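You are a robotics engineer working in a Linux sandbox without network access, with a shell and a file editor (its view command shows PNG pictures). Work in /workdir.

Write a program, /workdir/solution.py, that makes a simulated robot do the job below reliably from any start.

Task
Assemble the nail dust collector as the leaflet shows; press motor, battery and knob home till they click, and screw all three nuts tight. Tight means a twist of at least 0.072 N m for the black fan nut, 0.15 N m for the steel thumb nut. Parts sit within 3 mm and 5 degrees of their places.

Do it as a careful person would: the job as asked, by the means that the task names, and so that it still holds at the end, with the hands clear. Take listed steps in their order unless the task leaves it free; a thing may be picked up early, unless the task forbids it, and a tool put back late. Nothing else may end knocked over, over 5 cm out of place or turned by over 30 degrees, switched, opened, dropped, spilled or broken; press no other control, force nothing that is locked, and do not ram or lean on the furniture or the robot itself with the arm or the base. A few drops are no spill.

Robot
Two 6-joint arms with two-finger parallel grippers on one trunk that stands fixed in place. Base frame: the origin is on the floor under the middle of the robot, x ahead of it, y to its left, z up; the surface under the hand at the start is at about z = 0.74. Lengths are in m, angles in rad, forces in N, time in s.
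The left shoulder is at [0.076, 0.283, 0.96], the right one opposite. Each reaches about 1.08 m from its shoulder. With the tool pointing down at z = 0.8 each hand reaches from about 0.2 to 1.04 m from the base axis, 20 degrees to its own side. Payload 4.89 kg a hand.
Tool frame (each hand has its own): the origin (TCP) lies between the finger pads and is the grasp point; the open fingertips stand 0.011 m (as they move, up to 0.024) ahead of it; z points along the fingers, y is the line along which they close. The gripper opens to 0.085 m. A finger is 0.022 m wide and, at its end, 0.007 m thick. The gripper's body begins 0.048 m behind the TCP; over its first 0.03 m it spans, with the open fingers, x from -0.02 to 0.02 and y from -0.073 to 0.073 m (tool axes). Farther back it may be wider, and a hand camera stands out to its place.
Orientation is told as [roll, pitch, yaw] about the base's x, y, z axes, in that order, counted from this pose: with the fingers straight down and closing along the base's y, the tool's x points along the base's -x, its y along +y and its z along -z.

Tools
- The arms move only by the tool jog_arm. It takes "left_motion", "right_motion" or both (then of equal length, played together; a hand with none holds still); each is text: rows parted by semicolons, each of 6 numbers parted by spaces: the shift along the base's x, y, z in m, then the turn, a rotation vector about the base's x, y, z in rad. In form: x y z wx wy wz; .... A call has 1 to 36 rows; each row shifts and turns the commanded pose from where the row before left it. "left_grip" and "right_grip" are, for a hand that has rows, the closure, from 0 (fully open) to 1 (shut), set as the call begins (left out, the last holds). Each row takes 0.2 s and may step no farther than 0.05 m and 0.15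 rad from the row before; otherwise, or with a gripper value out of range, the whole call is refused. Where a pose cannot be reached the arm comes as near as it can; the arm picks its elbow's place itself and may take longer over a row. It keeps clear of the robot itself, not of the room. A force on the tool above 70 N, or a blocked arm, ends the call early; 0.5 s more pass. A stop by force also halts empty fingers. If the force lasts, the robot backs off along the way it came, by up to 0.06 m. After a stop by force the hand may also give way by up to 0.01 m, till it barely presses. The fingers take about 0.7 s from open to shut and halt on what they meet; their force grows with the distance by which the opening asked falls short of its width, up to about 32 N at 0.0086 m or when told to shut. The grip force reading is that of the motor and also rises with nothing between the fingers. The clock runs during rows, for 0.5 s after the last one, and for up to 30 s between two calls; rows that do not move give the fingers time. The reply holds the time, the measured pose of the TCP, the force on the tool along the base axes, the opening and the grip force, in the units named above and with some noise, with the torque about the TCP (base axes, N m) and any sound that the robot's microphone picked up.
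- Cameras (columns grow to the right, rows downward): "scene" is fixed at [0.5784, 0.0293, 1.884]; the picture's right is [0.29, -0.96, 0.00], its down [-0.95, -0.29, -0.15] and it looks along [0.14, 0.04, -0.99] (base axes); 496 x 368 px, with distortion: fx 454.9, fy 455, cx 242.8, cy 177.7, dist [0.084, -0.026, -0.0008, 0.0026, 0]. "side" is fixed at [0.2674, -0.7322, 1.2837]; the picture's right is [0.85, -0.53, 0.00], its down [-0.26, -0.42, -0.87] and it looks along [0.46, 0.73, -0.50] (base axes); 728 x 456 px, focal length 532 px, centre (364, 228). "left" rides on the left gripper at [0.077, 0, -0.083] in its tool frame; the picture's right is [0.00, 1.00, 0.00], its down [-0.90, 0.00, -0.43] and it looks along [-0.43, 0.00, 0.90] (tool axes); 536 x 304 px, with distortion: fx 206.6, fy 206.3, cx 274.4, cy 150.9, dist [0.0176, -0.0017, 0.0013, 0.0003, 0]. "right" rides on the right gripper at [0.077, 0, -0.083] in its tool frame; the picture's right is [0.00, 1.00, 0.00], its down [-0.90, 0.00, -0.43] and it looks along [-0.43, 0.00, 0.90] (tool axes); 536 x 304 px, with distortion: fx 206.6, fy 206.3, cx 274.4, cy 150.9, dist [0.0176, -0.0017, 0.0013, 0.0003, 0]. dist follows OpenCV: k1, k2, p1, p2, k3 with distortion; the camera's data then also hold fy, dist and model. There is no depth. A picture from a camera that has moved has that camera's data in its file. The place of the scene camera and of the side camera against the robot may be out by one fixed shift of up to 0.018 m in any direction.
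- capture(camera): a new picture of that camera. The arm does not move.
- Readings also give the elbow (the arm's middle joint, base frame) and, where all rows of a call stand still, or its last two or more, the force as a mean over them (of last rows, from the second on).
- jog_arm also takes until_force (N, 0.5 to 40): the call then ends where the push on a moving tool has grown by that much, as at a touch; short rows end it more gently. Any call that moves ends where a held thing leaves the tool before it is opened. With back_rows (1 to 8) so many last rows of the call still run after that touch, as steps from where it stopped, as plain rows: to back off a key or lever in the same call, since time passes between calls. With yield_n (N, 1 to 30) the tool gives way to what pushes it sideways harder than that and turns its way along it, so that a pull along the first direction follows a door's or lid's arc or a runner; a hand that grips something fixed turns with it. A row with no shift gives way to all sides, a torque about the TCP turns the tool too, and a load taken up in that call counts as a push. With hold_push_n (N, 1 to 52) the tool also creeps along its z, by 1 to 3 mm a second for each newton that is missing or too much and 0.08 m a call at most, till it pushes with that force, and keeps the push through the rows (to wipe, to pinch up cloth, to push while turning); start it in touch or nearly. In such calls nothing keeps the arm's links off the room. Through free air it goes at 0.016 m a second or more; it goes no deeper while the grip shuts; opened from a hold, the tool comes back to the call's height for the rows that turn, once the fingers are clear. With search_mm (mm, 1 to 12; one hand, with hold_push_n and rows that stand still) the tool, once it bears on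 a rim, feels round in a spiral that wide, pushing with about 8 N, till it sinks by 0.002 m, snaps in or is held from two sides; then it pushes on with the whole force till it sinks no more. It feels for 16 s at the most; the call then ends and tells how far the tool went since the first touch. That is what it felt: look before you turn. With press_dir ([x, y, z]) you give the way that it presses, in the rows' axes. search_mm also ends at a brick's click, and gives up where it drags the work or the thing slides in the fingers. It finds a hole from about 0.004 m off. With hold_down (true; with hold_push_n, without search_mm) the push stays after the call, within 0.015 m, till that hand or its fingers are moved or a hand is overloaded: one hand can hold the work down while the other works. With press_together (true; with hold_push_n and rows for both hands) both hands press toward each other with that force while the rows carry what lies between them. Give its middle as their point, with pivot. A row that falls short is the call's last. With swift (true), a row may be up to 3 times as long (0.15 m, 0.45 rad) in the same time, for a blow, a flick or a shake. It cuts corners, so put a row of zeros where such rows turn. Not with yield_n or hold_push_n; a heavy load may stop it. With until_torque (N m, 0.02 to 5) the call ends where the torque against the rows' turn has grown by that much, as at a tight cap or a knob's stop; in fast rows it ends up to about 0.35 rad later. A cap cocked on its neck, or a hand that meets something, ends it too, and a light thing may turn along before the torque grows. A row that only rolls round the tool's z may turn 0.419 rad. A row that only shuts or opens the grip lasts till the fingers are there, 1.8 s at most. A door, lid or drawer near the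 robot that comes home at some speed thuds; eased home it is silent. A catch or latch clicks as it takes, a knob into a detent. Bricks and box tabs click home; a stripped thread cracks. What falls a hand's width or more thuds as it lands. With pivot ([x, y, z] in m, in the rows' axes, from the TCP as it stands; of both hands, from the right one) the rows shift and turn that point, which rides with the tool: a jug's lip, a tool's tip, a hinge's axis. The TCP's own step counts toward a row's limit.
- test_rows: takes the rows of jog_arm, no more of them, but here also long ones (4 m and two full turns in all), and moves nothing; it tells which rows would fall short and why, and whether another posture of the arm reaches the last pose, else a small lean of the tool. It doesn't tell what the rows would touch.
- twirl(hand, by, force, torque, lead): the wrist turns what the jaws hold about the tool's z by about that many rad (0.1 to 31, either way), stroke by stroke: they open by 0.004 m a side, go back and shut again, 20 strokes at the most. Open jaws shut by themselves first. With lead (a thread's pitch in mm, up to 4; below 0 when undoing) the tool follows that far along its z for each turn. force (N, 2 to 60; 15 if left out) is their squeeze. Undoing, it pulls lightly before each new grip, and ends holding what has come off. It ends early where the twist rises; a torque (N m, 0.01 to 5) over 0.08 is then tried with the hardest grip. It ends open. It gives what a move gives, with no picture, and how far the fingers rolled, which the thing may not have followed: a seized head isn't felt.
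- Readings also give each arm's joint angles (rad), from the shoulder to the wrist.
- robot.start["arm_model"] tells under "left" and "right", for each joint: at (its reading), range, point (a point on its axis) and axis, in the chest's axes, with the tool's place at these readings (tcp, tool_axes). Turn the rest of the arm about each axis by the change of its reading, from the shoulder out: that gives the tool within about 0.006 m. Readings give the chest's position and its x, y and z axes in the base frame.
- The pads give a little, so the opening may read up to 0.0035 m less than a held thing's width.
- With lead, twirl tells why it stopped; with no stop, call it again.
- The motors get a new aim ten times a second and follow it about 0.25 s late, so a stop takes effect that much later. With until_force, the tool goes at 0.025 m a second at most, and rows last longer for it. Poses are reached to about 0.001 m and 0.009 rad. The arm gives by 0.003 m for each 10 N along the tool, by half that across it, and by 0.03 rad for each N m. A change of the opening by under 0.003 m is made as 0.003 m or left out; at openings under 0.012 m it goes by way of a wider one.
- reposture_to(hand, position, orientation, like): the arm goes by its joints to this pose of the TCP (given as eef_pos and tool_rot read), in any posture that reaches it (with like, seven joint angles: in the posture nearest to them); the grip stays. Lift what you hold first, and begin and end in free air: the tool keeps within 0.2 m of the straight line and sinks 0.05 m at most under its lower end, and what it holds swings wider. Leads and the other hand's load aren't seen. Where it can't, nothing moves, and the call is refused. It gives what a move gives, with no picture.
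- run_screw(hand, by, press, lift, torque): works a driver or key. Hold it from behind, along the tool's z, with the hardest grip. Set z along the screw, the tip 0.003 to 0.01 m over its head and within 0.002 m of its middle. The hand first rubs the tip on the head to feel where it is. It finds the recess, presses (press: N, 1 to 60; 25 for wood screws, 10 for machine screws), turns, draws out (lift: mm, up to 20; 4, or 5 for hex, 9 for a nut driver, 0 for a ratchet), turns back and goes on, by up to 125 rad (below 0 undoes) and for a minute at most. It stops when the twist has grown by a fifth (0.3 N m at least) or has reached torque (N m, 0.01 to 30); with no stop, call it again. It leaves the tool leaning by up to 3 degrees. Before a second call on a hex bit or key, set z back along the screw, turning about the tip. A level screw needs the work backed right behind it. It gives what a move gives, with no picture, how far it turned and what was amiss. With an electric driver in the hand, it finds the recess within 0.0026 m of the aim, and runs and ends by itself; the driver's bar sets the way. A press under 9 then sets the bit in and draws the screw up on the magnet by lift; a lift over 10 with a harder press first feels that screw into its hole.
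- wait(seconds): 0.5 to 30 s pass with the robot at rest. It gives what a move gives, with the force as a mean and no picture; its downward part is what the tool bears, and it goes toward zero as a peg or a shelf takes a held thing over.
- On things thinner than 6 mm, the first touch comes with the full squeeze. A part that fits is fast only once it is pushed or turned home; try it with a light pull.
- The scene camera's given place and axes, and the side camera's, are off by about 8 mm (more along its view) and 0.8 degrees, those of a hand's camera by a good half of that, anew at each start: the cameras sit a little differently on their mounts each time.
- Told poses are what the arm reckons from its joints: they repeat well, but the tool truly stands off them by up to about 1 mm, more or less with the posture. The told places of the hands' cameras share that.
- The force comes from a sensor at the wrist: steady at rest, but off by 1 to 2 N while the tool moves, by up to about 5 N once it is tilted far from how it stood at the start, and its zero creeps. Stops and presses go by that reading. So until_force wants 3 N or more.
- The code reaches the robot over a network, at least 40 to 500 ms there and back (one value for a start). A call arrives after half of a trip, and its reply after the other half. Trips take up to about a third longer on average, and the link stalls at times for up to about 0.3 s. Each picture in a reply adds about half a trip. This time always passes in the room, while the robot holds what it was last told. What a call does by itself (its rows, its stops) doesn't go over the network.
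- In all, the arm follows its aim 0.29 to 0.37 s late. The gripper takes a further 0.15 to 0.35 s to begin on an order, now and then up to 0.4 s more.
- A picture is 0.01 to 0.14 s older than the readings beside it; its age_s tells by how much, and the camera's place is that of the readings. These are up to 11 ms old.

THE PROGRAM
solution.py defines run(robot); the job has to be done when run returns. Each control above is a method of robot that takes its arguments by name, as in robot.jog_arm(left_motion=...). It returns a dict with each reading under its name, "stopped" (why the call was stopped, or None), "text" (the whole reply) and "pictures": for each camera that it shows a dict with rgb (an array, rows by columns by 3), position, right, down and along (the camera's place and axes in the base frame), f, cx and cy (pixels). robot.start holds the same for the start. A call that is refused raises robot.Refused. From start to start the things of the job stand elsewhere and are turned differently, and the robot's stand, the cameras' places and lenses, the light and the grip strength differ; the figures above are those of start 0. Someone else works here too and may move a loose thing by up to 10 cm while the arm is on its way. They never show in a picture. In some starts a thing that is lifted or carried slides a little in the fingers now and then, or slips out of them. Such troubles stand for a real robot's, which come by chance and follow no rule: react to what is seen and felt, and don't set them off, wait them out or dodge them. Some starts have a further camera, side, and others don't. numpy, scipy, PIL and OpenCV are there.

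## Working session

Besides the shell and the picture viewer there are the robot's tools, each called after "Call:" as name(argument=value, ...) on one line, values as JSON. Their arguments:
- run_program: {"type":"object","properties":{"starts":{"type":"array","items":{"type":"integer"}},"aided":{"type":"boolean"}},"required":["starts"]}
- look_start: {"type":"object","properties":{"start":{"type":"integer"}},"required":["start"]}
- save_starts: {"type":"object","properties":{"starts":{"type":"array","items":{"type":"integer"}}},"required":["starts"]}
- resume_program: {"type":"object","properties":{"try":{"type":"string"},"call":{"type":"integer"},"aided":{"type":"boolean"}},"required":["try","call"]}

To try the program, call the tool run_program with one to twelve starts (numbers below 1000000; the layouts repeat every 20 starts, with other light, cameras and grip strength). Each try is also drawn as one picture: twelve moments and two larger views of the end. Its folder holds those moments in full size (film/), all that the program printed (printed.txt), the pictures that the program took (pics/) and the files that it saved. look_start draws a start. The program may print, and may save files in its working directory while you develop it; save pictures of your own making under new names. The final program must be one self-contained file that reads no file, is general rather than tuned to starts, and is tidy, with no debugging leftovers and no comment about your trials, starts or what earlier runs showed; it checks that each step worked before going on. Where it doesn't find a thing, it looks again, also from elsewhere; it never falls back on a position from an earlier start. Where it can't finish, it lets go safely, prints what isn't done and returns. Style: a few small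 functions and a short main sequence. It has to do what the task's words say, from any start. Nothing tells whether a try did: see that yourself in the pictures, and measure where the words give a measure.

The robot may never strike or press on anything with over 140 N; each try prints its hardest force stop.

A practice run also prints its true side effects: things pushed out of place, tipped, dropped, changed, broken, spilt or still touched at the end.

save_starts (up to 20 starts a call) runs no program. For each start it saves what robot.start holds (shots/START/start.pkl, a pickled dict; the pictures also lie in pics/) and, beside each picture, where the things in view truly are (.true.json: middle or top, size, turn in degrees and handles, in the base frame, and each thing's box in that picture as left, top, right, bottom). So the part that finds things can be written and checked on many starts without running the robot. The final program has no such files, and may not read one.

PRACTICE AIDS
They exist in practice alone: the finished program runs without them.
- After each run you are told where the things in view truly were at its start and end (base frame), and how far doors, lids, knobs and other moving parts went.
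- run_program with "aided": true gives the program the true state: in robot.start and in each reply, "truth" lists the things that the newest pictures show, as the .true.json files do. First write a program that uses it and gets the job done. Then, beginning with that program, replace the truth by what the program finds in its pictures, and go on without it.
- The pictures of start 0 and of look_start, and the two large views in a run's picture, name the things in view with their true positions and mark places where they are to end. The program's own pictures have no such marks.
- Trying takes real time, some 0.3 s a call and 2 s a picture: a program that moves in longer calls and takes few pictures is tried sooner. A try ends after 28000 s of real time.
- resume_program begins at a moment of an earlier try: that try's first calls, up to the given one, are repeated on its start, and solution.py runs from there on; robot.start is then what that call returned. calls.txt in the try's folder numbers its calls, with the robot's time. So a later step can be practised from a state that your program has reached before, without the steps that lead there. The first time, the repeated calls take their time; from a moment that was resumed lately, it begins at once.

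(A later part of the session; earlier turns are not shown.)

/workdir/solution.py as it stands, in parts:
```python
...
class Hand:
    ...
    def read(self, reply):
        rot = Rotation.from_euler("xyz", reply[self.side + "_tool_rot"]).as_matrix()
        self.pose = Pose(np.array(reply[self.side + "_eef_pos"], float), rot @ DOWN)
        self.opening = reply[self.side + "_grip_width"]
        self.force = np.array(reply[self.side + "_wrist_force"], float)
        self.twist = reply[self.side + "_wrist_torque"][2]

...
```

Call:
run_program(starts=[104,124,125,126,127,128,129,130,131,132])

```text
start 104: the program ran to its end; ended at 1468 s after 710 calls; force stops 0; side effects: none; picture: runs/033_start104/film.png
truly, at the start (base frame, m): dust collector housing middle [0.599, -0.005, 0.79], turned -89.0 degrees; fan impeller middle [0.685, 0.214, 0.761], turned -90.0 degrees; pleated filter middle [0.762, 0.371, 0.759], turned -139.0 degrees; copper grille middle [0.663, -0.25, 0.764], turned -90.0 degrees; wrist pad middle [0.642, -0.419, 0.762], turned 161.0 degrees; fan motor middle [0.54, 0.375, 0.77], turned 83.0 degrees; black fan nut middle [0.589, 0.222, 0.755], turned -21.0 degrees; steel thumb nut middle [0.532, -0.329, 0.754], turned -50.0 degrees; steel thumb nut middle [0.439, -0.29, 0.747], turned 0.0 degrees; battery pack middle [0.538, -0.22, 0.77], turned 10.0 degrees; speed knob middle [0.614, 0.341, 0.756], turned 13.0 degrees; left dust collector parts board middle [0.623, 0.282, 0.744], turned -90.0 degrees; right dust collector parts board middle [0.623, -0.302, 0.744], turned -90.0 degrees; dust collector leaflet middle [0.876, -0.025, 0.873], turned -90.0 degrees
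truly, at the end (base frame, m): dust collector housing middle [0.596, -0.005, 0.79], turned -87.0 degrees; fan impeller middle [0.594, 0.037, 0.769], turned -88.0 degrees; pleated filter middle [0.594, 0.037, 0.813], turned -88.0 degrees; copper grille middle [0.593, 0.037, 0.826], turned 93.0 degrees; wrist pad middle [0.623, -0.076, 0.825], turned 93.0 degrees; fan motor middle [0.594, 0.037, 0.77], turned 92.0 degrees; black fan nut middle [0.594, 0.037, 0.789], turned 89.0 degrees; steel thumb nut middle [0.521, 0.034, 0.836], turned 57.0 degrees; steel thumb nut middle [0.667, 0.04, 0.836], turned 111.0 degrees; battery pack middle [0.623, -0.076, 0.802], turned 93.0 degrees; speed knob middle [0.544, -0.08, 0.818], turned 14.0 degrees; right dust collector parts board middle [0.623, -0.302, 0.744], turned -90.0 degrees; left dust collector parts board middle [0.623, 0.282, 0.744], turned -90.0 degrees
fan_nut [11, 13, 15]; Beginning the step again: the filter is not where it was.
thumb_nut [22, 29, 33]; thumb_nut [19, 22, 28]; END 111 views 298 MB

start 124: the program ran to its end; ended at 1400 s after 722 calls; force stops 0; side effects: none; picture: runs/033_start124/film.png
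truly, at the start (base frame, m): dust collector housing middle [0.599, -0.005, 0.79], turned -89.0 degrees; fan impeller middle [0.685, 0.214, 0.761], turned -90.0 degrees; pleated filter middle [0.762, 0.371, 0.759], turned -139.0 degrees; copper grille middle [0.663, -0.25, 0.764], turned -90.0 degrees; wrist pad middle [0.642, -0.419, 0.762], turned 161.0 degrees; fan motor middle [0.54, 0.375, 0.77], turned 83.0 degrees; black fan nut middle [0.589, 0.222, 0.755], turned -21.0 degrees; steel thumb nut middle [0.532, -0.329, 0.754], turned -50.0 degrees; steel thumb nut middle [0.439, -0.29, 0.747], turned 0.0 degrees; battery pack middle [0.538, -0.22, 0.77], turned 10.0 degrees; speed knob middle [0.614, 0.341, 0.756], turned 13.0 degrees; left dust collector parts board middle [0.623, 0.282, 0.744], turned -90.0 degrees; right dust collector parts board middle [0.623, -0.302, 0.744], turned -90.0 degrees; dust collector leaflet middle [0.876, -0.025, 0.873], turned -90.0 degrees
truly, at the end (base frame, m): dust collector housing middle [0.596, -0.005, 0.79], turned -88.0 degrees; fan impeller middle [0.594, 0.037, 0.769], turned -89.0 degrees; pleated filter middle [0.595, 0.037, 0.813], turned -88.0 degrees; copper grille middle [0.594, 0.037, 0.826], turned 92.0 degrees; wrist pad middle [0.622, -0.076, 0.825], turned 92.0 degrees; fan motor middle [0.595, 0.037, 0.77], turned 93.0 degrees; black fan nut middle [0.595, 0.037, 0.789], turned 92.0 degrees; steel thumb nut middle [0.668, 0.039, 0.836], turned 5.0 degrees; steel thumb nut middle [0.522, 0.034, 0.836], turned 114.0 degrees; battery pack middle [0.623, -0.076, 0.802], turned 92.0 degrees; speed knob middle [0.544, -0.079, 0.818], turned 14.0 degrees; right dust collector parts board middle [0.623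, -0.302, 0.744], turned -90.0 degrees; left dust collector parts board middle [0.623, 0.282, 0.744], turned -90.0 degrees
fan_nut [12, 12, 13]; thumb_nut [23, 23, 29]; Beginning the step again: the thumb_nut slipped out.
thumb_nut [23, 23, 26]; END 111 views 277 MB

start 125: the program ran to its end; ended at 1394 s after 832 calls; force stops 0; side effects: none; picture: runs/033_start125/film.png
truly, at the start (base frame, m): dust collector housing middle [0.672, 0.056, 0.79], turned -91.0 degrees; fan impeller middle [0.71, 0.284, 0.761], turned 2.0 degrees; pleated filter middle [0.773, 0.447, 0.76], turned 49.0 degrees; copper grille middle [0.713, -0.2, 0.764], turned -90.0 degrees; wrist pad middle [0.747, -0.385, 0.762], turned 144.0 degrees; fan motor middle [0.623, 0.435, 0.77], turned -76.0 degrees; black fan nut middle [0.593, 0.211, 0.755], turned -99.0 degrees; steel thumb nut middle [0.421, -0.249, 0.747], turned 55.0 degrees; steel thumb nut middle [0.535, -0.233, 0.751], turned -76.0 degrees; battery pack middle [0.499, -0.374, 0.759], turned 6.0 degrees; speed knob middle [0.61, 0.26, 0.756], turned -90.0 degrees; right dust collector parts board middle [0.673, -0.252, 0.744], turned -90.0 degrees; left dust collector parts board middle [0.673, 0.332, 0.744], turned -90.0 degrees
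truly, at the end (base frame, m): dust collector housing middle [0.669, 0.055, 0.79], turned -90.0 degrees; fan impeller middle [0.669, 0.097, 0.769], turned -1.0 degrees; pleated filter middle [0.669, 0.097, 0.813], turned 90.0 degrees; copper grille middle [0.669, 0.098, 0.826], turned -90.0 degrees; wrist pad middle [0.693, -0.017, 0.825], turned 90.0 degrees; fan motor middle [0.669, 0.097, 0.77], turned -90.0 degrees; black fan nut middle [0.669, 0.097, 0.789], turned 86.0 degrees; steel thumb nut middle [0.596, 0.097, 0.836], turned 171.0 degrees; steel thumb nut middle [0.742, 0.098, 0.836], turned 48.0 degrees; battery pack middle [0.693, -0.017, 0.802], turned 90.0 degrees; speed knob middle [0.614, -0.017, 0.818], turned -87.0 degrees; left dust collector parts board middle [0.673, 0.332, 0.744], turned -90.0 degrees; right dust collector parts board middle [0.674, -0.251, 0.744], turned -91.0 degrees
fan_nut [12, 14, 17]; Beginning the step again: the filter slipped out.
thumb_nut [22, 23, 24]; Beginning the step again: the thumb_nut slipped out.
thumb_nut [20, 22, 24]; END 122 views 256 MB

start 126: the program ran to its end; ended at 1245 s after 677 calls; force stops 0; side effects: none; picture: runs/033_start126/film.png
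truly, at the start (base frame, m): dust collector housing middle [0.648, -0.026, 0.79], turned -92.0 degrees; fan impeller middle [0.723, 0.21, 0.761], turned -89.0 degrees; pleated filter middle [0.732, 0.381, 0.76], turned -131.0 degrees; copper grille middle [0.713, -0.25, 0.764], turned -90.0 degrees; wrist pad middle [0.76, -0.438, 0.762], turned 146.0 degrees; fan motor middle [0.604, 0.284, 0.77], turned -12.0 degrees; black fan nut middle [0.626, 0.149, 0.755], turned -12.0 degrees; steel thumb nut middle [0.417, -0.239, 0.747], turned 93.0 degrees; steel thumb nut middle [0.465, -0.228, 0.747], turned 65.0 degrees; battery pack middle [0.571, -0.456, 0.766], turned 83.0 degrees; speed knob middle [0.573, 0.401, 0.756], turned -77.0 degrees; right dust collector parts board middle [0.673, -0.302, 0.744], turned -90.0 degrees; left dust collector parts board middle [0.66, 0.277, 0.744], turned -89.0 degrees; dust collector leaflet middle [0.926, -0.018, 0.873], turned -89.0 degrees
truly, at the end (base frame, m): dust collector housing middle [0.647, -0.026, 0.79], turned -91.0 degrees; fan impeller middle [0.647, 0.016, 0.769], turned -92.0 degrees; pleated filter middle [0.648, 0.016, 0.813], turned -91.0 degrees; copper grille middle [0.647, 0.016, 0.826], turned -91.0 degrees; wrist pad middle [0.669, -0.099, 0.825], turned 89.0 degrees; fan motor middle [0.648, 0.016, 0.77], turned -1.0 degrees; black fan nut middle [0.648, 0.016, 0.789], turned 152.0 degrees; steel thumb nut middle [0.721, 0.015, 0.836], turned -153.0 degrees; steel thumb nut middle [0.575, 0.017, 0.836], turned -178.0 degrees; battery pack middle [0.67, -0.099, 0.802], turned 89.0 degrees; speed knob middle [0.591, -0.097, 0.818], turned -81.0 degrees; left dust collector parts board middle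 [0.66, 0.277, 0.744], turned -89.0 degrees; right dust collector parts board middle [0.673, -0.302, 0.744], turned -90.0 degrees
fan_nut [13, 14, 18]; thumb_nut [27, 27, 31]; thumb_nut [25, 26, 32]; END 102 views 242 MB

start 127: the program ran to its end; ended at 1678 s after 782 calls; force stops 0; side effects: none; picture: runs/033_start127/film.png
truly, at the start (base frame, m): dust collector housing middle [0.631, 0.0, 0.79], turned -81.0 degrees; fan impeller middle [0.678, 0.21, 0.761], turned -90.0 degrees; pleated filter middle [0.747, 0.386, 0.76], turned -29.0 degrees; copper grille middle [0.663, -0.25, 0.764], turned -90.0 degrees; wrist pad middle [0.727, -0.442, 0.761], turned -27.0 degrees; fan motor middle [0.542, 0.423, 0.767], turned -9.0 degrees; black fan nut middle [0.603, 0.376, 0.755], turned -53.0 degrees; steel thumb nut middle [0.533, -0.291, 0.754], turned 13.0 degrees; steel thumb nut middle [0.484, -0.288, 0.751], turned -121.0 degrees; battery pack middle [0.436, -0.454, 0.762], turned 43.0 degrees; speed knob middle [0.576, 0.224, 0.756], turned 131.0 degrees; left dust collector parts board middle [0.616, 0.277, 0.744], turned -90.0 degrees; right dust collector parts board middle [0.623, -0.302, 0.744], turned -90.0 degrees; dust collector leaflet middle [0.87, -0.006, 0.873], turned -92.0 degrees
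truly, at the end (base frame, m): dust collector housing middle [0.627, -0.001, 0.79], turned -81.0 degrees; fan impeller middle [0.62, 0.041, 0.769], turned -81.0 degrees; pleated filter middle [0.621, 0.041, 0.813], turned -81.0 degrees; copper grille middle [0.621, 0.041, 0.826], turned 100.0 degrees; wrist pad middle [0.663, -0.068, 0.825], turned -80.0 degrees; fan motor middle [0.621, 0.041, 0.77], turned -81.0 degrees; black fan nut middle [0.621, 0.041, 0.789], turned 61.0 degrees; steel thumb nut middle [0.549, 0.029, 0.836], turned 126.0 degrees; steel thumb nut middle [0.693, 0.053, 0.836], turned -15.0 degrees; battery pack middle [0.663, -0.068, 0.802], turned 99.0 degrees; speed knob middle [0.585, -0.081, 0.818], turned 132.0 degrees; right dust collector parts board middle [0.623, -0.302, 0.744], turned -90.0 degrees; left dust collector parts board middle [0.616, 0.277, 0.744], turned -90.0 degrees
Beginning the step again: the fan_nut is not where it was.
fan_nut [13, 13, 15]; thumb_nut [25, 26, 26]; thumb_nut [25, 28, 31]; END 123 views 268 MB

start 128: the program ran to its end; ended at 1294 s after 721 calls; force stops 0; side effects: none; picture: runs/033_start128/film.png
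truly, at the start (base frame, m): dust collector housing middle [0.625, -0.013, 0.79], turned -87.0 degrees; fan impeller middle [0.664, 0.186, 0.761], turned -67.0 degrees; pleated filter middle [0.682, 0.36, 0.76], turned -116.0 degrees; copper grille middle [0.646, -0.243, 0.764], turned -89.0 degrees; wrist pad middle [0.659, -0.4, 0.762], turned 15.0 degrees; fan motor middle [0.539, 0.329, 0.77], turned -111.0 degrees; black fan nut middle [0.561, 0.252, 0.755], turned -30.0 degrees; steel thumb nut middle [0.433, -0.335, 0.747], turned 145.0 degrees; steel thumb nut middle [0.491, -0.306, 0.754], turned 150.0 degrees; battery pack middle [0.456, -0.394, 0.767], turned 88.0 degrees; speed knob middle [0.541, 0.208, 0.756], turned -89.0 degrees; right dust collector parts board middle [0.606, -0.296, 0.744], turned -89.0 degrees; left dust collector parts board middle [0.616, 0.279, 0.744], turned -89.0 degrees; dust collector leaflet middle [0.872, -0.1, 0.873], turned -90.0 degrees
truly, at the end (base frame, m): dust collector housing middle [0.624, -0.013, 0.79], turned -87.0 degrees; fan impeller middle [0.622, 0.028, 0.769], turned -43.0 degrees; pleated filter middle [0.622, 0.029, 0.813], turned -87.0 degrees; copper grille middle [0.623, 0.029, 0.826], turned -87.0 degrees; wrist pad middle [0.652, -0.085, 0.825], turned 93.0 degrees; fan motor middle [0.622, 0.028, 0.77], turned -87.0 degrees; black fan nut middle [0.622, 0.028, 0.789], turned 85.0 degrees; steel thumb nut middle [0.695, 0.032, 0.836], turned -56.0 degrees; steel thumb nut middle [0.549, 0.025, 0.836], turned -98.0 degrees; battery pack middle [0.652, -0.084, 0.802], turned 93.0 degrees; speed knob middle [0.573, -0.088, 0.818], turned -88.0 degrees; right dust collector parts board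 middle [0.606, -0.296, 0.744], turned -89.0 degrees; left dust collector parts board middle [0.616, 0.279, 0.744], turned -89.0 degrees
Beginning the step again: the fan_nut is not where it was.
fan_nut [14, 14, 15]; thumb_nut [25, 26, 29]; thumb_nut [29, 31, 36]; END 111 views 312 MB

start 129: the program ran to its end; ended at 1425 s after 829 calls; force stops 0; side effects: none; picture: runs/033_start129/film.png
truly, at the start (base frame, m): dust collector housing middle [0.707, -0.027, 0.79], turned -87.0 degrees; fan impeller middle [0.785, 0.214, 0.761], turned -90.0 degrees; pleated filter middle [0.827, 0.422, 0.759], turned -85.0 degrees; copper grille middle [0.754, -0.248, 0.764], turned -177.0 degrees; wrist pad middle [0.795, -0.435, 0.762], turned -128.0 degrees; fan motor middle [0.682, 0.309, 0.77], turned -178.0 degrees; black fan nut middle [0.64, 0.419, 0.751], turned -43.0 degrees; steel thumb nut middle [0.63, -0.337, 0.754], turned 138.0 degrees; steel thumb nut middle [0.585, -0.391, 0.751], turned 49.0 degrees; battery pack middle [0.623, -0.465, 0.766], turned 27.0 degrees; speed knob middle [0.674, 0.163, 0.756], turned -95.0 degrees; left dust collector parts board middle [0.723, 0.282, 0.744], turned -90.0 degrees; right dust collector parts board middle [0.723, -0.302, 0.744], turned -90.0 degrees
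truly, at the end (base frame, m): dust collector housing middle [0.705, -0.027, 0.79], turned -87.0 degrees; fan impeller middle [0.703, 0.015, 0.769], turned -87.0 degrees; pleated filter middle [0.703, 0.015, 0.813], turned 93.0 degrees; copper grille middle [0.703, 0.015, 0.826], turned 93.0 degrees; wrist pad middle [0.733, -0.098, 0.825], turned -87.0 degrees; fan motor middle [0.703, 0.015, 0.77], turned -177.0 degrees; black fan nut middle [0.703, 0.015, 0.789], turned 144.0 degrees; steel thumb nut middle [0.63, 0.011, 0.836], turned -107.0 degrees; steel thumb nut middle [0.776, 0.019, 0.836], turned 167.0 degrees; battery pack middle [0.733, -0.097, 0.802], turned 93.0 degrees; speed knob middle [0.654, -0.102, 0.818], turned -92.0 degrees; right dust collector parts board middle [0.723, -0.302, 0.744], turned -90.0 degrees; left dust collector parts board middle [0.723, 0.282, 0.744], turned -90.0 degrees
Beginning the step again: the fan_nut is not where it was.
fan_nut [13, 13, 15]; thumb_nut [20, 20, 25]; thumb_nut [23, 25, 27]; END 127 views 307 MB

start 130: the program ran to its end; ended at 1223 s after 690 calls; force stops 0; side effects: none; picture: runs/033_start130/film.png
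truly, at the start (base frame, m): dust collector housing middle [0.629, -0.018, 0.79], turned -93.0 degrees; fan impeller middle [0.561, 0.232, 0.761], turned -20.0 degrees; pleated filter middle [0.745, 0.366, 0.76], turned 117.0 degrees; copper grille middle [0.663, -0.25, 0.764], turned -90.0 degrees; wrist pad middle [0.75, -0.405, 0.762], turned 24.0 degrees; fan motor middle [0.57, 0.347, 0.77], turned 37.0 degrees; black fan nut middle [0.623, 0.396, 0.755], turned 171.0 degrees; steel thumb nut middle [0.453, -0.456, 0.747], turned -171.0 degrees; steel thumb nut middle [0.547, -0.252, 0.754], turned -167.0 degrees; battery pack middle [0.431, -0.238, 0.762], turned 84.0 degrees; speed knob middle [0.627, 0.325, 0.756], turned 91.0 degrees; left dust collector parts board middle [0.623, 0.282, 0.744], turned -90.0 degrees; right dust collector parts board middle [0.623, -0.302, 0.744], turned -90.0 degrees; dust collector leaflet middle [0.88, -0.023, 0.873], turned -90.0 degrees
truly, at the end (base frame, m): dust collector housing middle [0.627, -0.019, 0.79], turned -92.0 degrees; fan impeller middle [0.629, 0.023, 0.769], turned -3.0 degrees; pleated filter middle [0.629, 0.022, 0.813], turned 88.0 degrees; copper grille middle [0.63, 0.023, 0.826], turned -93.0 degrees; wrist pad middle [0.648, -0.093, 0.825], turned 87.0 degrees; fan motor middle [0.629, 0.023, 0.77], turned -3.0 degrees; black fan nut middle [0.629, 0.023, 0.789], turned -75.0 degrees; steel thumb nut middle [0.702, 0.019, 0.836], turned -56.0 degrees; steel thumb nut middle [0.556, 0.026, 0.836], turned -55.0 degrees; battery pack middle [0.648, -0.092, 0.802], turned 88.0 degrees; speed knob middle [0.569, -0.089, 0.818], turned 89.0 degrees; right dust collector parts board middle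 [0.623, -0.302, 0.744], turned -90.0 degrees; left dust collector parts board middle [0.623, 0.282, 0.744], turned -90.0 degrees
fan_nut [12, 14, 16]; thumb_nut [25, 28, 31]; thumb_nut [25, 25, 26]; END 105 views 271 MB

start 131: the program ran to its end; ended at 1484 s after 804 calls; force stops 0; side effects: none; picture: runs/033_start131/film.png
truly, at the start (base frame, m): dust collector housing middle [0.6, -0.03, 0.79], turned -88.0 degrees; fan impeller middle [0.691, 0.185, 0.761], turned 11.0 degrees; pleated filter middle [0.684, 0.404, 0.76], turned -41.0 degrees; copper grille middle [0.656, -0.244, 0.764], turned -89.0 degrees; wrist pad middle [0.643, -0.402, 0.762], turned 168.0 degrees; fan motor middle [0.547, 0.352, 0.77], turned -90.0 degrees; black fan nut middle [0.58, 0.243, 0.755], turned -134.0 degrees; steel thumb nut middle [0.501, -0.234, 0.754], turned -1.0 degrees; steel thumb nut middle [0.509, -0.432, 0.753], turned -89.0 degrees; battery pack middle [0.378, -0.267, 0.762], turned -3.0 degrees; speed knob middle [0.571, 0.182, 0.756], turned 156.0 degrees; right dust collector parts board middle [0.617, -0.296, 0.744], turned -89.0 degrees; left dust collector parts board middle [0.622, 0.282, 0.744], turned -90.0 degrees; dust collector leaflet middle [0.883, -0.026, 0.873], turned -89.0 degrees
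truly, at the end (base frame, m): dust collector housing middle [0.599, -0.031, 0.79], turned -88.0 degrees; fan impeller middle [0.598, 0.011, 0.769], turned 1.0 degrees; pleated filter middle [0.598, 0.011, 0.813], turned -88.0 degrees; copper grille middle [0.598, 0.011, 0.826], turned -88.0 degrees; wrist pad middle [0.626, -0.102, 0.825], turned 92.0 degrees; fan motor middle [0.598, 0.011, 0.77], turned -88.0 degrees; black fan nut middle [0.598, 0.011, 0.789], turned -21.0 degrees; steel thumb nut middle [0.525, 0.008, 0.836], turned 114.0 degrees; steel thumb nut middle [0.671, 0.014, 0.836], turned -60.0 degrees; battery pack middle [0.626, -0.102, 0.802], turned -88.0 degrees; speed knob middle [0.547, -0.105, 0.818], turned 156.0 degrees; right dust collector parts board middle [0.62, -0.293, 0.744], turned -88.0 degrees; left dust collector parts board middle [0.622, 0.282, 0.744], turned -90.0 degrees
fan_nut [12, 12, 16]; thumb_nut [22, 24, 28]; Beginning the step again: the thumb_nut slipped out.
thumb_nut [24, 24, 25]; END 121 views 248 MB

start 132: the program ran to its end; ended at 1479 s after 844 calls; force stops 0; side effects: none; picture: runs/033_start132/film.png
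truly, at the start (base frame, m): dust collector housing middle [0.67, 0.033, 0.79], turned -84.0 degrees; fan impeller middle [0.735, 0.264, 0.761], turned -90.0 degrees; pleated filter middle [0.801, 0.445, 0.76], turned -53.0 degrees; copper grille middle [0.713, -0.2, 0.764], turned -90.0 degrees; wrist pad middle [0.712, -0.391, 0.761], turned 93.0 degrees; fan motor middle [0.598, 0.447, 0.77], turned -11.0 degrees; black fan nut middle [0.637, 0.356, 0.755], turned 28.0 degrees; steel thumb nut middle [0.467, -0.226, 0.747], turned -147.0 degrees; steel thumb nut middle [0.537, -0.332, 0.752], turned -83.0 degrees; battery pack middle [0.567, -0.407, 0.766], turned 79.0 degrees; speed knob middle [0.59, 0.34, 0.756], turned -2.0 degrees; left dust collector parts board middle [0.673, 0.332, 0.744], turned -90.0 degrees; right dust collector parts board middle [0.673, -0.252, 0.744], turned -90.0 degrees
truly, at the end (base frame, m): dust collector housing middle [0.667, 0.033, 0.79], turned -84.0 degrees; fan impeller middle [0.662, 0.074, 0.769], turned -85.0 degrees; pleated filter middle [0.662, 0.075, 0.813], turned -84.0 degrees; copper grille middle [0.663, 0.074, 0.826], turned 96.0 degrees; wrist pad middle [0.699, -0.036, 0.825], turned 96.0 degrees; fan motor middle [0.662, 0.075, 0.77], turned 6.0 degrees; black fan nut middle [0.662, 0.075, 0.789], turned 139.0 degrees; steel thumb nut middle [0.735, 0.083, 0.836], turned -32.0 degrees; steel thumb nut middle [0.59, 0.067, 0.836], turned 44.0 degrees; battery pack middle [0.699, -0.036, 0.802], turned 96.0 degrees; speed knob middle [0.62, -0.045, 0.818], turned -2.0 degrees; left dust collector parts board middle [0.673, 0.332, 0.744], turned -90.0 degrees; right dust collector parts board middle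 [0.673, -0.252, 0.744], turned -90.0 degrees
fan_nut [11, 15, 16]; thumb_nut [21, 21, 22]; thumb_nut [19, 21, 23]; Beginning the step again: the knob is not where it was.
Beginning the step again: the knob slipped out.
END 128 views 250 MB
```

```bash
cd /workdir && ./mk && wc -l solution.py && grep -n -i -E "debug|trial|start [0-9]|open\(|pickle|truth" solution.py | head -20; ./py -c "import ast;ast.parse(open('solution.py').read());print('ok')"; cp solution.py /tmp/solution_034.py; rm -rf /tmp/src_034; cp -r src /tmp/src_034; diff /tmp/solution_030.py solution.py
```

```text
1539 solution.py
ok
695c695
<         self.mount, self.white, self.camera_offsets, self.casts = upright(0, 0, 0), None, [], []
---
>         self.mount, self.white, self.casts = upright(0, 0, 0), None, []
823a824,825
>         """A picture, placed by where the arm reckons that its tool has come to rest."""
>         self.jog([STILL])
825,827c827,828
<         self.camera_offsets.append(view.told.p - self.pose(CAMERA.p))
<         view.told = view.told.moved(-np.median(self.camera_offsets[-9:], axis=0))
<         view.tool = view.told @ CAMERA.inverse()
---
>         view.tool = Pose(self.pose.p, view.told.R @ CAMERA.R.T)
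>         view.told = view.tool @ CAMERA
1508a1510
>                 print(f"Beginning the step again: {last}.")
```

Call:
run_program(starts=[133,134,135,136,137,138,139,140,141,142])

```text
start 133: the program ran to its end; ended at 1318 s after 710 calls; force stops 0; side effects: none; picture: runs/034_start133/film.png
truly, at the start (base frame, m): dust collector housing middle [0.67, -0.021, 0.79], turned -95.0 degrees; fan impeller middle [0.723, 0.214, 0.761], turned -92.0 degrees; pleated filter middle [0.779, 0.405, 0.76], turned -179.0 degrees; copper grille middle [0.713, -0.25, 0.764], turned -90.0 degrees; wrist pad middle [0.698, -0.441, 0.761], turned 99.0 degrees; fan motor middle [0.589, 0.414, 0.77], turned -113.0 degrees; black fan nut middle [0.626, 0.313, 0.755], turned -116.0 degrees; steel thumb nut middle [0.498, -0.24, 0.747], turned 79.0 degrees; steel thumb nut middle [0.567, -0.423, 0.754], turned 28.0 degrees; battery pack middle [0.41, -0.259, 0.762], turned -6.0 degrees; speed knob middle [0.615, 0.204, 0.756], turned -179.0 degrees; left dust collector parts board middle [0.664, 0.284, 0.744], turned -92.0 degrees; right dust collector parts board middle [0.673, -0.302, 0.744], turned -90.0 degrees; dust collector leaflet middle [0.918, 0.019, 0.873], turned -91.0 degrees
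truly, at the end (base frame, m): dust collector housing middle [0.668, -0.022, 0.79], turned -95.0 degrees; fan impeller middle [0.672, 0.02, 0.769], turned -96.0 degrees; pleated filter middle [0.672, 0.02, 0.813], turned -95.0 degrees; copper grille middle [0.672, 0.02, 0.826], turned 85.0 degrees; wrist pad middle [0.685, -0.096, 0.825], turned 85.0 degrees; fan motor middle [0.671, 0.02, 0.77], turned -95.0 degrees; black fan nut middle [0.671, 0.02, 0.789], turned -4.0 degrees; steel thumb nut middle [0.744, 0.013, 0.836], turned -165.0 degrees; steel thumb nut middle [0.599, 0.026, 0.836], turned 142.0 degrees; battery pack middle [0.685, -0.096, 0.802], turned -95.0 degrees; speed knob middle [0.606, -0.089, 0.818], turned -180.0 degrees; left dust collector parts board middle [0.664, 0.284, 0.744], turned -92.0 degrees; right dust collector parts board middle [0.673, -0.302, 0.744], turned -90.0 degrees

start 134: the program ran to its end; ended at 1246 s after 677 calls; force stops 0; side effects: none; picture: runs/034_start134/film.png
truly, at the start (base frame, m): dust collector housing middle [0.653, 0.054, 0.79], turned -89.0 degrees; fan impeller middle [0.716, 0.254, 0.761], turned -95.0 degrees; pleated filter middle [0.806, 0.444, 0.76], turned 64.0 degrees; copper grille middle [0.713, -0.2, 0.764], turned -90.0 degrees; wrist pad middle [0.773, -0.365, 0.762], turned 8.0 degrees; fan motor middle [0.595, 0.459, 0.77], turned 102.0 degrees; black fan nut middle [0.634, 0.27, 0.755], turned -130.0 degrees; steel thumb nut middle [0.492, -0.348, 0.747], turned -32.0 degrees; steel thumb nut middle [0.465, -0.399, 0.747], turned 108.0 degrees; battery pack middle [0.484, -0.166, 0.762], turned -153.0 degrees; speed knob middle [0.672, 0.429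, 0.756], turned 49.0 degrees; left dust collector parts board middle [0.66, 0.327, 0.744], turned -95.0 degrees; right dust collector parts board middle [0.673, -0.252, 0.744], turned -90.0 degrees
truly, at the end (base frame, m): dust collector housing middle [0.651, 0.053, 0.79], turned -89.0 degrees; fan impeller middle [0.65, 0.095, 0.769], turned -90.0 degrees; pleated filter middle [0.65, 0.095, 0.813], turned 91.0 degrees; copper grille middle [0.65, 0.096, 0.826], turned 91.0 degrees; wrist pad middle [0.676, -0.018, 0.825], turned 91.0 degrees; fan motor middle [0.65, 0.095, 0.77], turned 90.0 degrees; black fan nut middle [0.65, 0.095, 0.789], turned -18.0 degrees; steel thumb nut middle [0.577, 0.094, 0.836], turned 83.0 degrees; steel thumb nut middle [0.723, 0.097, 0.836], turned -139.0 degrees; battery pack middle [0.676, -0.018, 0.802], turned -89.0 degrees; speed knob middle [0.597, -0.02, 0.818], turned 52.0 degrees; left dust collector parts board middle [0.66, 0.327, 0.744], turned -95.0 degrees; right dust collector parts board middle [0.673, -0.252, 0.744], turned -90.0 degrees

start 135: the program ran to its end; ended at 1348 s after 792 calls; force stops 0; side effects: none; picture: runs/034_start135/film.png
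truly, at the start (base frame, m): dust collector housing middle [0.671, 0.006, 0.79], turned -78.0 degrees; fan impeller middle [0.718, 0.208, 0.761], turned 85.0 degrees; pleated filter middle [0.794, 0.392, 0.76], turned -50.0 degrees; copper grille middle [0.713, -0.25, 0.764], turned -90.0 degrees; wrist pad middle [0.813, -0.419, 0.759], turned -12.0 degrees; fan motor middle [0.6, 0.228, 0.77], turned -74.0 degrees; black fan nut middle [0.648, 0.434, 0.75], turned 88.0 degrees; steel thumb nut middle [0.563, -0.438, 0.752], turned 172.0 degrees; steel thumb nut middle [0.59, -0.27, 0.754], turned -37.0 degrees; battery pack middle [0.511, -0.349, 0.766], turned 122.0 degrees; speed knob middle [0.818, 0.273, 0.748], turned 123.0 degrees; left dust collector parts board middle [0.673, 0.282, 0.744], turned -90.0 degrees; right dust collector parts board middle [0.673, -0.302, 0.744], turned -90.0 degrees
truly, at the end (base frame, m): dust collector housing middle [0.668, 0.005, 0.79], turned -76.0 degrees; fan impeller middle [0.658, 0.046, 0.769], turned 103.0 degrees; pleated filter middle [0.658, 0.046, 0.813], turned -76.0 degrees; copper grille middle [0.658, 0.046, 0.826], turned 103.0 degrees; wrist pad middle [0.708, -0.059, 0.825], turned -76.0 degrees; fan motor middle [0.658, 0.046, 0.77], turned -76.0 degrees; black fan nut middle [0.658, 0.046, 0.789], turned -116.0 degrees; steel thumb nut middle [0.729, 0.063, 0.836], turned -168.0 degrees; steel thumb nut middle [0.587, 0.029, 0.836], turned 86.0 degrees; battery pack middle [0.708, -0.059, 0.802], turned 103.0 degrees; speed knob middle [0.631, -0.078, 0.818], turned 125.0 degrees; right dust collector parts board middle [0.673, -0.302, 0.744], turned -90.0 degrees; left dust collector parts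 board middle [0.673, 0.282, 0.744], turned -90.0 degrees

start 136: the program ran to its end; ended at 1270 s after 758 calls; force stops 0; side effects: none; picture: runs/034_start136/film.png
truly, at the start (base frame, m): dust collector housing middle [0.634, -0.026, 0.79], turned -95.0 degrees; fan impeller middle [0.675, 0.18, 0.761], turned 168.0 degrees; pleated filter middle [0.753, 0.387, 0.76], turned 98.0 degrees; copper grille middle [0.663, -0.25, 0.764], turned -90.0 degrees; wrist pad middle [0.694, -0.402, 0.762], turned -128.0 degrees; fan motor middle [0.539, 0.397, 0.77], turned -142.0 degrees; black fan nut middle [0.587, 0.302, 0.755], turned 105.0 degrees; steel thumb nut middle [0.542, -0.263, 0.754], turned -55.0 degrees; steel thumb nut middle [0.387, -0.457, 0.747], turned -32.0 degrees; battery pack middle [0.382, -0.252, 0.762], turned 169.0 degrees; speed knob middle [0.576, 0.186, 0.756], turned 24.0 degrees; right dust collector parts board middle [0.623, -0.302, 0.744], turned -90.0 degrees; left dust collector parts board middle [0.618, 0.285, 0.744], turned -92.0 degrees; dust collector leaflet middle [0.868, 0.044, 0.873], turned -89.0 degrees
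truly, at the end (base frame, m): dust collector housing middle [0.632, -0.027, 0.79], turned -94.0 degrees; fan impeller middle [0.635, 0.014, 0.769], turned 175.0 degrees; pleated filter middle [0.635, 0.014, 0.813], turned 85.0 degrees; copper grille middle [0.635, 0.014, 0.826], turned 85.0 degrees; wrist pad middle [0.65, -0.101, 0.825], turned -94.0 degrees; steel thumb nut middle [0.562, 0.02, 0.836], turned 61.0 degrees; steel thumb nut middle [0.708, 0.009, 0.836], turned 85.0 degrees; battery pack middle [0.65, -0.101, 0.802], turned 86.0 degrees; speed knob middle [0.571, -0.095, 0.818], turned 24.0 degrees; right dust collector parts board middle [0.623, -0.302, 0.744], turned -90.0 degrees; left dust collector parts board middle [0.618, 0.285, 0.744], turned -92.0 degrees
Beginning the step again: the motor is not where it was.

start 137: the program ran to its end; ended at 1301 s after 770 calls; force stops 0; side effects: none; picture: runs/034_start137/film.png
truly, at the start (base frame, m): dust collector housing middle [0.861, 0.029, 0.79], turned -81.0 degrees; fan impeller middle [0.918, 0.241, 0.761], turned 26.0 degrees; pleated filter middle [0.937, 0.414, 0.76], turned 77.0 degrees; copper grille middle [0.913, -0.2, 0.764], turned -90.0 degrees; wrist pad middle [0.927, -0.361, 0.762], turned 56.0 degrees; fan motor middle [0.798, 0.402, 0.77], turned -90.0 degrees; black fan nut middle [0.793, 0.332, 0.755], turned -90.0 degrees; steel thumb nut middle [0.796, -0.276, 0.754], turned 132.0 degrees; steel thumb nut middle [0.679, -0.413, 0.747], turned -56.0 degrees; battery pack middle [0.685, -0.271, 0.762], turned -2.0 degrees; speed knob middle [0.831, 0.459, 0.756], turned 140.0 degrees; right dust collector parts board middle [0.873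, -0.252, 0.744], turned -90.0 degrees; left dust collector parts board middle [0.873, 0.332, 0.744], turned -90.0 degrees
truly, at the end (base frame, m): dust collector housing middle [0.819, 0.029, 0.79], turned -79.0 degrees; fan impeller middle [0.811, 0.07, 0.769], turned 55.0 degrees; pleated filter middle [0.811, 0.07, 0.813], turned 101.0 degrees; copper grille middle [0.81, 0.07, 0.826], turned -79.0 degrees; wrist pad middle [0.856, -0.038, 0.825], turned 101.0 degrees; fan motor middle [0.811, 0.07, 0.77], turned -80.0 degrees; black fan nut middle [0.811, 0.07, 0.789], turned 25.0 degrees; steel thumb nut middle [0.739, 0.056, 0.836], turned -114.0 degrees; steel thumb nut middle [0.883, 0.084, 0.836], turned 56.0 degrees; battery pack middle [0.856, -0.037, 0.802], turned -79.0 degrees; speed knob middle [0.778, -0.052, 0.818], turned 146.0 degrees

start 138: the program ran to its end; ended at 1212 s after 673 calls; force stops 0; side effects: none; picture: runs/034_start138/film.png
truly, at the start (base frame, m): dust collector housing middle [0.636, -0.017, 0.79], turned -102.0 degrees; fan impeller middle [0.685, 0.214, 0.761], turned -90.0 degrees; pleated filter middle [0.712, 0.378, 0.76], turned -120.0 degrees; copper grille middle [0.663, -0.25, 0.764], turned -90.0 degrees; wrist pad middle [0.72, -0.382, 0.762], turned -96.0 degrees; fan motor middle [0.539, 0.392, 0.77], turned -177.0 degrees; black fan nut middle [0.586, 0.287, 0.755], turned 79.0 degrees; steel thumb nut middle [0.481, -0.311, 0.747], turned -85.0 degrees; steel thumb nut middle [0.393, -0.286, 0.747], turned 133.0 degrees; battery pack middle [0.536, -0.446, 0.767], turned -110.0 degrees; speed knob middle [0.547, 0.185, 0.756], turned -52.0 degrees; left dust collector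 parts board middle [0.623, 0.282, 0.744], turned -90.0 degrees; right dust collector parts board middle [0.623, -0.302, 0.744], turned -90.0 degrees; dust collector leaflet middle [0.871, 0.036, 0.873], turned -90.0 degrees
truly, at the end (base frame, m): dust collector housing middle [0.635, -0.017, 0.79], turned -102.0 degrees; fan impeller middle [0.644, 0.024, 0.769], turned -102.0 degrees; pleated filter middle [0.644, 0.023, 0.813], turned -102.0 degrees; copper grille middle [0.644, 0.024, 0.826], turned -102.0 degrees; wrist pad middle [0.644, -0.093, 0.825], turned -102.0 degrees; fan motor middle [0.643, 0.024, 0.77], turned 168.0 degrees; steel thumb nut middle [0.572, 0.038, 0.836], turned 23.0 degrees; steel thumb nut middle [0.715, 0.009, 0.836], turned -112.0 degrees; battery pack middle [0.644, -0.093, 0.802], turned -102.0 degrees; speed knob middle [0.567, -0.077, 0.818], turned -52.0 degrees; right dust collector parts board middle [0.623, -0.302, 0.744], turned -90.0 degrees; left dust collector parts board middle [0.623, 0.282, 0.744], turned -90.0 degrees

start 139: the program ran to its end; ended at 1353 s after 793 calls; force stops 0; side effects: none; picture: runs/034_start139/film.png
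truly, at the start (base frame, m): dust collector housing middle [0.669, -0.013, 0.79], turned -91.0 degrees; fan impeller middle [0.675, 0.191, 0.761], turned -92.0 degrees; pleated filter middle [0.761, 0.337, 0.759], turned 85.0 degrees; copper grille middle [0.663, -0.25, 0.764], turned -90.0 degrees; wrist pad middle [0.755, -0.397, 0.762], turned -146.0 degrees; fan motor middle [0.543, 0.334, 0.77], turned -92.0 degrees; black fan nut middle [0.588, 0.378, 0.755], turned -166.0 degrees; steel thumb nut middle [0.503, -0.438, 0.752], turned 146.0 degrees; steel thumb nut middle [0.444, -0.248, 0.747], turned -30.0 degrees; battery pack middle [0.527, -0.363, 0.77], turned -56.0 degrees; speed knob middle [0.594, 0.228, 0.756], turned -172.0 degrees; right dust collector parts board middle [0.623, -0.302, 0.744], turned -90.0 degrees; left dust collector parts board middle [0.616, 0.261, 0.744], turned -92.0 degrees; dust collector leaflet middle [0.878, 0.035, 0.873], turned -89.0 degrees
truly, at the end (base frame, m): dust collector housing middle [0.665, -0.014, 0.79], turned -91.0 degrees; fan impeller middle [0.666, 0.028, 0.769], turned -91.0 degrees; pleated filter middle [0.666, 0.028, 0.813], turned 89.0 degrees; copper grille middle [0.667, 0.028, 0.826], turned -91.0 degrees; wrist pad middle [0.689, -0.087, 0.825], turned -91.0 degrees; fan motor middle [0.666, 0.028, 0.77], turned -91.0 degrees; black fan nut middle [0.666, 0.028, 0.789], turned -55.0 degrees; steel thumb nut middle [0.739, 0.027, 0.836], turned 166.0 degrees; steel thumb nut middle [0.593, 0.029, 0.836], turned 87.0 degrees; battery pack middle [0.688, -0.086, 0.802], turned -91.0 degrees; speed knob middle [0.609, -0.085, 0.818], turned -168.0 degrees; right dust collector parts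 board middle [0.623, -0.302, 0.744], turned -90.0 degrees; left dust collector parts board middle [0.616, 0.261, 0.744], turned -92.0 degrees
Beginning the step again: the pad does not find its way in.

start 140: the program ran to its end; ended at 1372 s after 708 calls; force stops 0; side effects: none; picture: runs/034_start140/film.png
truly, at the start (base frame, m): dust collector housing middle [0.727, 0.034, 0.79], turned -105.0 degrees; fan impeller middle [0.785, 0.264, 0.761], turned -90.0 degrees; pleated filter middle [0.863, 0.455, 0.759], turned -129.0 degrees; copper grille middle [0.763, -0.2, 0.764], turned -90.0 degrees; wrist pad middle [0.79, -0.347, 0.762], turned 149.0 degrees; fan motor middle [0.644, 0.354, 0.77], turned 28.0 degrees; black fan nut middle [0.713, 0.406, 0.755], turned 28.0 degrees; steel thumb nut middle [0.647, -0.262, 0.754], turned 31.0 degrees; steel thumb nut middle [0.606, -0.31, 0.754], turned -17.0 degrees; battery pack middle [0.578, -0.382, 0.767], turned -11.0 degrees; speed knob middle [0.649, 0.229, 0.756], turned 165.0 degrees; left dust collector parts board middle [0.723, 0.332, 0.744], turned -90.0 degrees; right dust collector parts board middle [0.723, -0.252, 0.744], turned -90.0 degrees; dust collector leaflet middle [0.967, 0.13, 0.873], turned -89.0 degrees
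truly, at the end (base frame, m): dust collector housing middle [0.726, 0.033, 0.79], turned -104.0 degrees; fan impeller middle [0.735, 0.074, 0.769], turned -105.0 degrees; pleated filter middle [0.736, 0.074, 0.813], turned -104.0 degrees; copper grille middle [0.736, 0.074, 0.826], turned -104.0 degrees; wrist pad middle [0.731, -0.043, 0.825], turned 76.0 degrees; fan motor middle [0.736, 0.074, 0.77], turned -14.0 degrees; steel thumb nut middle [0.665, 0.092, 0.836], turned 151.0 degrees; steel thumb nut middle [0.807, 0.056, 0.836], turned 62.0 degrees; battery pack middle [0.731, -0.042, 0.802], turned -104.0 degrees; speed knob middle [0.655, -0.023, 0.818], turned 168.0 degrees; left dust collector parts board middle [0.723, 0.332, 0.744], turned -90.0 degrees; right dust collector parts board middle [0.723, -0.252, 0.744], turned -90.0 degrees
Beginning the step again: the impeller is not where it was.

start 141: the program ran to its end; ended at 1513 s after 855 calls; force stops 0; side effects: none; picture: runs/034_start141/film.png
truly, at the start (base frame, m): dust collector housing middle [0.771, 0.029, 0.79], turned -104.0 degrees; fan impeller middle [0.835, 0.264, 0.761], turned -90.0 degrees; pleated filter middle [0.912, 0.441, 0.759], turned 62.0 degrees; copper grille middle [0.813, -0.2, 0.764], turned -90.0 degrees; wrist pad middle [0.753, -0.342, 0.762], turned -79.0 degrees; fan motor middle [0.713, 0.443, 0.77], turned -23.0 degrees; black fan nut middle [0.756, 0.315, 0.755], turned -56.0 degrees; steel thumb nut middle [0.651, -0.169, 0.754], turned -78.0 degrees; steel thumb nut middle [0.498, -0.356, 0.747], turned 173.0 degrees; battery pack middle [0.625, -0.282, 0.767], turned 10.0 degrees; speed knob middle [0.731, 0.382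, 0.756], turned -144.0 degrees; left dust collector parts board middle [0.773, 0.332, 0.744], turned -90.0 degrees; right dust collector parts board middle [0.773, -0.252, 0.744], turned -90.0 degrees
truly, at the end (base frame, m): dust collector housing middle [0.771, 0.028, 0.79], turned -104.0 degrees; fan impeller middle [0.781, 0.069, 0.769], turned -105.0 degrees; pleated filter middle [0.781, 0.068, 0.813], turned 76.0 degrees; copper grille middle [0.781, 0.069, 0.826], turned 76.0 degrees; wrist pad middle [0.776, -0.048, 0.825], turned -104.0 degrees; fan motor middle [0.781, 0.069, 0.77], turned -14.0 degrees; black fan nut middle [0.781, 0.069, 0.789], turned 49.0 degrees; steel thumb nut middle [0.852, 0.051, 0.836], turned 32.0 degrees; steel thumb nut middle [0.71, 0.086, 0.836], turned 62.0 degrees; battery pack middle [0.777, -0.048, 0.803], turned 76.0 degrees; speed knob middle [0.7, -0.029, 0.818], turned -147.0 degrees; left dust collector parts board middle [0.773, 0.332, 0.744], turned -90.0 degrees
Beginning the step again: the thumb_nut slipped out.
Beginning the step again: the battery slipped out.
Beginning the step again: the pad does not find its way in.

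start 142: the program ran to its end; ended at 1362 s after 752 calls; force stops 0; side effects: none; picture: runs/034_start142/film.png
truly, at the start (base frame, m): dust collector housing middle [0.606, -0.029, 0.79], turned -92.0 degrees; fan impeller middle [0.685, 0.214, 0.761], turned -90.0 degrees; pleated filter middle [0.668, 0.385, 0.76], turned 77.0 degrees; copper grille middle [0.663, -0.25, 0.764], turned -90.0 degrees; wrist pad middle [0.643, -0.423, 0.762], turned -157.0 degrees; fan motor middle [0.554, 0.373, 0.77], turned 135.0 degrees; black fan nut middle [0.606, 0.239, 0.755], turned 131.0 degrees; steel thumb nut middle [0.448, -0.237, 0.747], turned 0.0 degrees; steel thumb nut middle [0.456, -0.313, 0.747], turned 47.0 degrees; battery pack middle [0.393, -0.269, 0.762], turned 176.0 degrees; speed knob middle [0.546, 0.186, 0.756], turned -170.0 degrees; right dust collector parts board middle [0.623, -0.302, 0.744], turned -90.0 degrees; left dust collector parts board middle [0.623, 0.282, 0.744], turned -90.0 degrees; dust collector leaflet middle [0.863, -0.01, 0.873], turned -90.0 degrees
truly, at the end (base frame, m): dust collector housing middle [0.605, -0.03, 0.79], turned -92.0 degrees; fan impeller middle [0.607, 0.012, 0.769], turned -93.0 degrees; pleated filter middle [0.606, 0.012, 0.813], turned 88.0 degrees; copper grille middle [0.607, 0.012, 0.826], turned 88.0 degrees; wrist pad middle [0.627, -0.103, 0.825], turned -92.0 degrees; fan motor middle [0.606, 0.012, 0.77], turned 88.0 degrees; black fan nut middle [0.606, 0.012, 0.789], turned -116.0 degrees; steel thumb nut middle [0.679, 0.009, 0.836], turned 110.0 degrees; steel thumb nut middle [0.534, 0.015, 0.836], turned 160.0 degrees; battery pack middle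 [0.626, -0.103, 0.802], turned 88.0 degrees; speed knob middle [0.547, -0.1, 0.818], turned -132.0 degrees; right dust collector parts board middle [0.623, -0.302, 0.744], turned -90.0 degrees; left dust collector parts board middle [0.623, 0.282, 0.744], turned -90.0 degrees
Beginning the step again: the pad slipped out.
Beginning the step again: the knob slipped out.
```

```bash
cd /workdir && cmp solution.py /tmp/solution_034.py && echo same; ls runs/034_start141 runs/034_start141/film; ls runs/034_start141/pics | tail -8; head -c 1500 runs/034_start141/calls.txt; echo; cat runs/034_start141/printed.txt
```

```text
same
runs/034_start141:
calls.txt
film
film.png
pics
printed.txt
solution.py

runs/034_start141/film:
00_0s.png
01_43s.png
02_97s.png
03_164s.png
04_234s.png
05_374s.png
06_513s.png
07_786s.png
08_920s.png
09_1079s.png
10_1342s.png
11_1513s.png
888_left.json
888_left.png
897_left.json
897_left.png
908_left.json
908_left.png
911_left.json
911_left.png
1 2.3 s jog_arm
2 4.7 s jog_arm
3 7.3 s jog_arm
4 8.3 s jog_arm
5 8.5 s capture
6 10.5 s jog_arm
7 11.5 s jog_arm
8 11.7 s capture
9 13.8 s jog_arm
10 14.7 s jog_arm
11 14.9 s capture
12 22.1 s jog_arm
13 23.1 s jog_arm
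14 23.2 s capture
15 25.3 s jog_arm
16 26.3 s jog_arm
17 26.4 s capture
18 29.7 s jog_arm
19 30.7 s jog_arm
20 30.8 s capture
21 34.1 s jog_arm
22 35.0 s jog_arm
23 35.2 s capture
24 38.7 s jog_arm
25 39.6 s jog_arm
26 39.8 s capture
27 43.0 s jog_arm
28 44.2 s jog_arm
29 45.1 s jog_arm
30 45.3 s capture
31 47.8 s jog_arm
32 51.4 s jog_arm
33 52.3 s jog_arm
34 52.5 s capture
35 54.7 s jog_arm
36 55.7 s jog_arm
37 55.9 s capture
38 57.7 s jog_arm
39 58.7 s jog_arm
40 58.8 s capture
41 61.3 s jog_arm
42 62.2 s jog_arm
43 62.4 s capture
44 64.1 s jog_arm
45 65.0 s jog_arm
46 65.2 s capture
47 67.5 s jog_arm
48 68.4 s jog_arm
49 68.6 s capture
50 71.2 s jog_arm
51 74.8 s jog_arm
52 75.8 s jog_arm
53 75.9 s capture
54 78.1 s jog_arm
55 79.1 s jog_arm
56 79.2 s capture
57 82.5 s jog_arm
58 83.5 s jog_arm
59 83.6 s capture
60 86.9 s jog_arm
61 87.8 s jog_arm
62 88.0 s capture
63 91.5 s jog_arm
64 92.5 s jog_arm
65 92.6 s capture
66 95.9 s jog_arm
67 97.0 s jog_arm
68 98.0 s jog_arm
69 98.2 s capture
70 100.8 s jog_arm
71 103.8 s jog_arm
72 104.7 s jog_arm
73 104.9 s capture
74 106.5 s jog_arm
75 107.5 s jog_arm
76 107.7 s capture
77 109.9 s jog_arm
78 110.9 s jog_arm
79 111.1 s capture
80 112.9 s jog_arm
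81 113.9 s jog_arm
82 114.0 s capture
83 116.7 s jog_arm
84 117
Beginning the step again: the thumb_nut slipped out.
Beginning the step again: the battery slipped out.
Beginning the step again: the pad does not find its way in.
```

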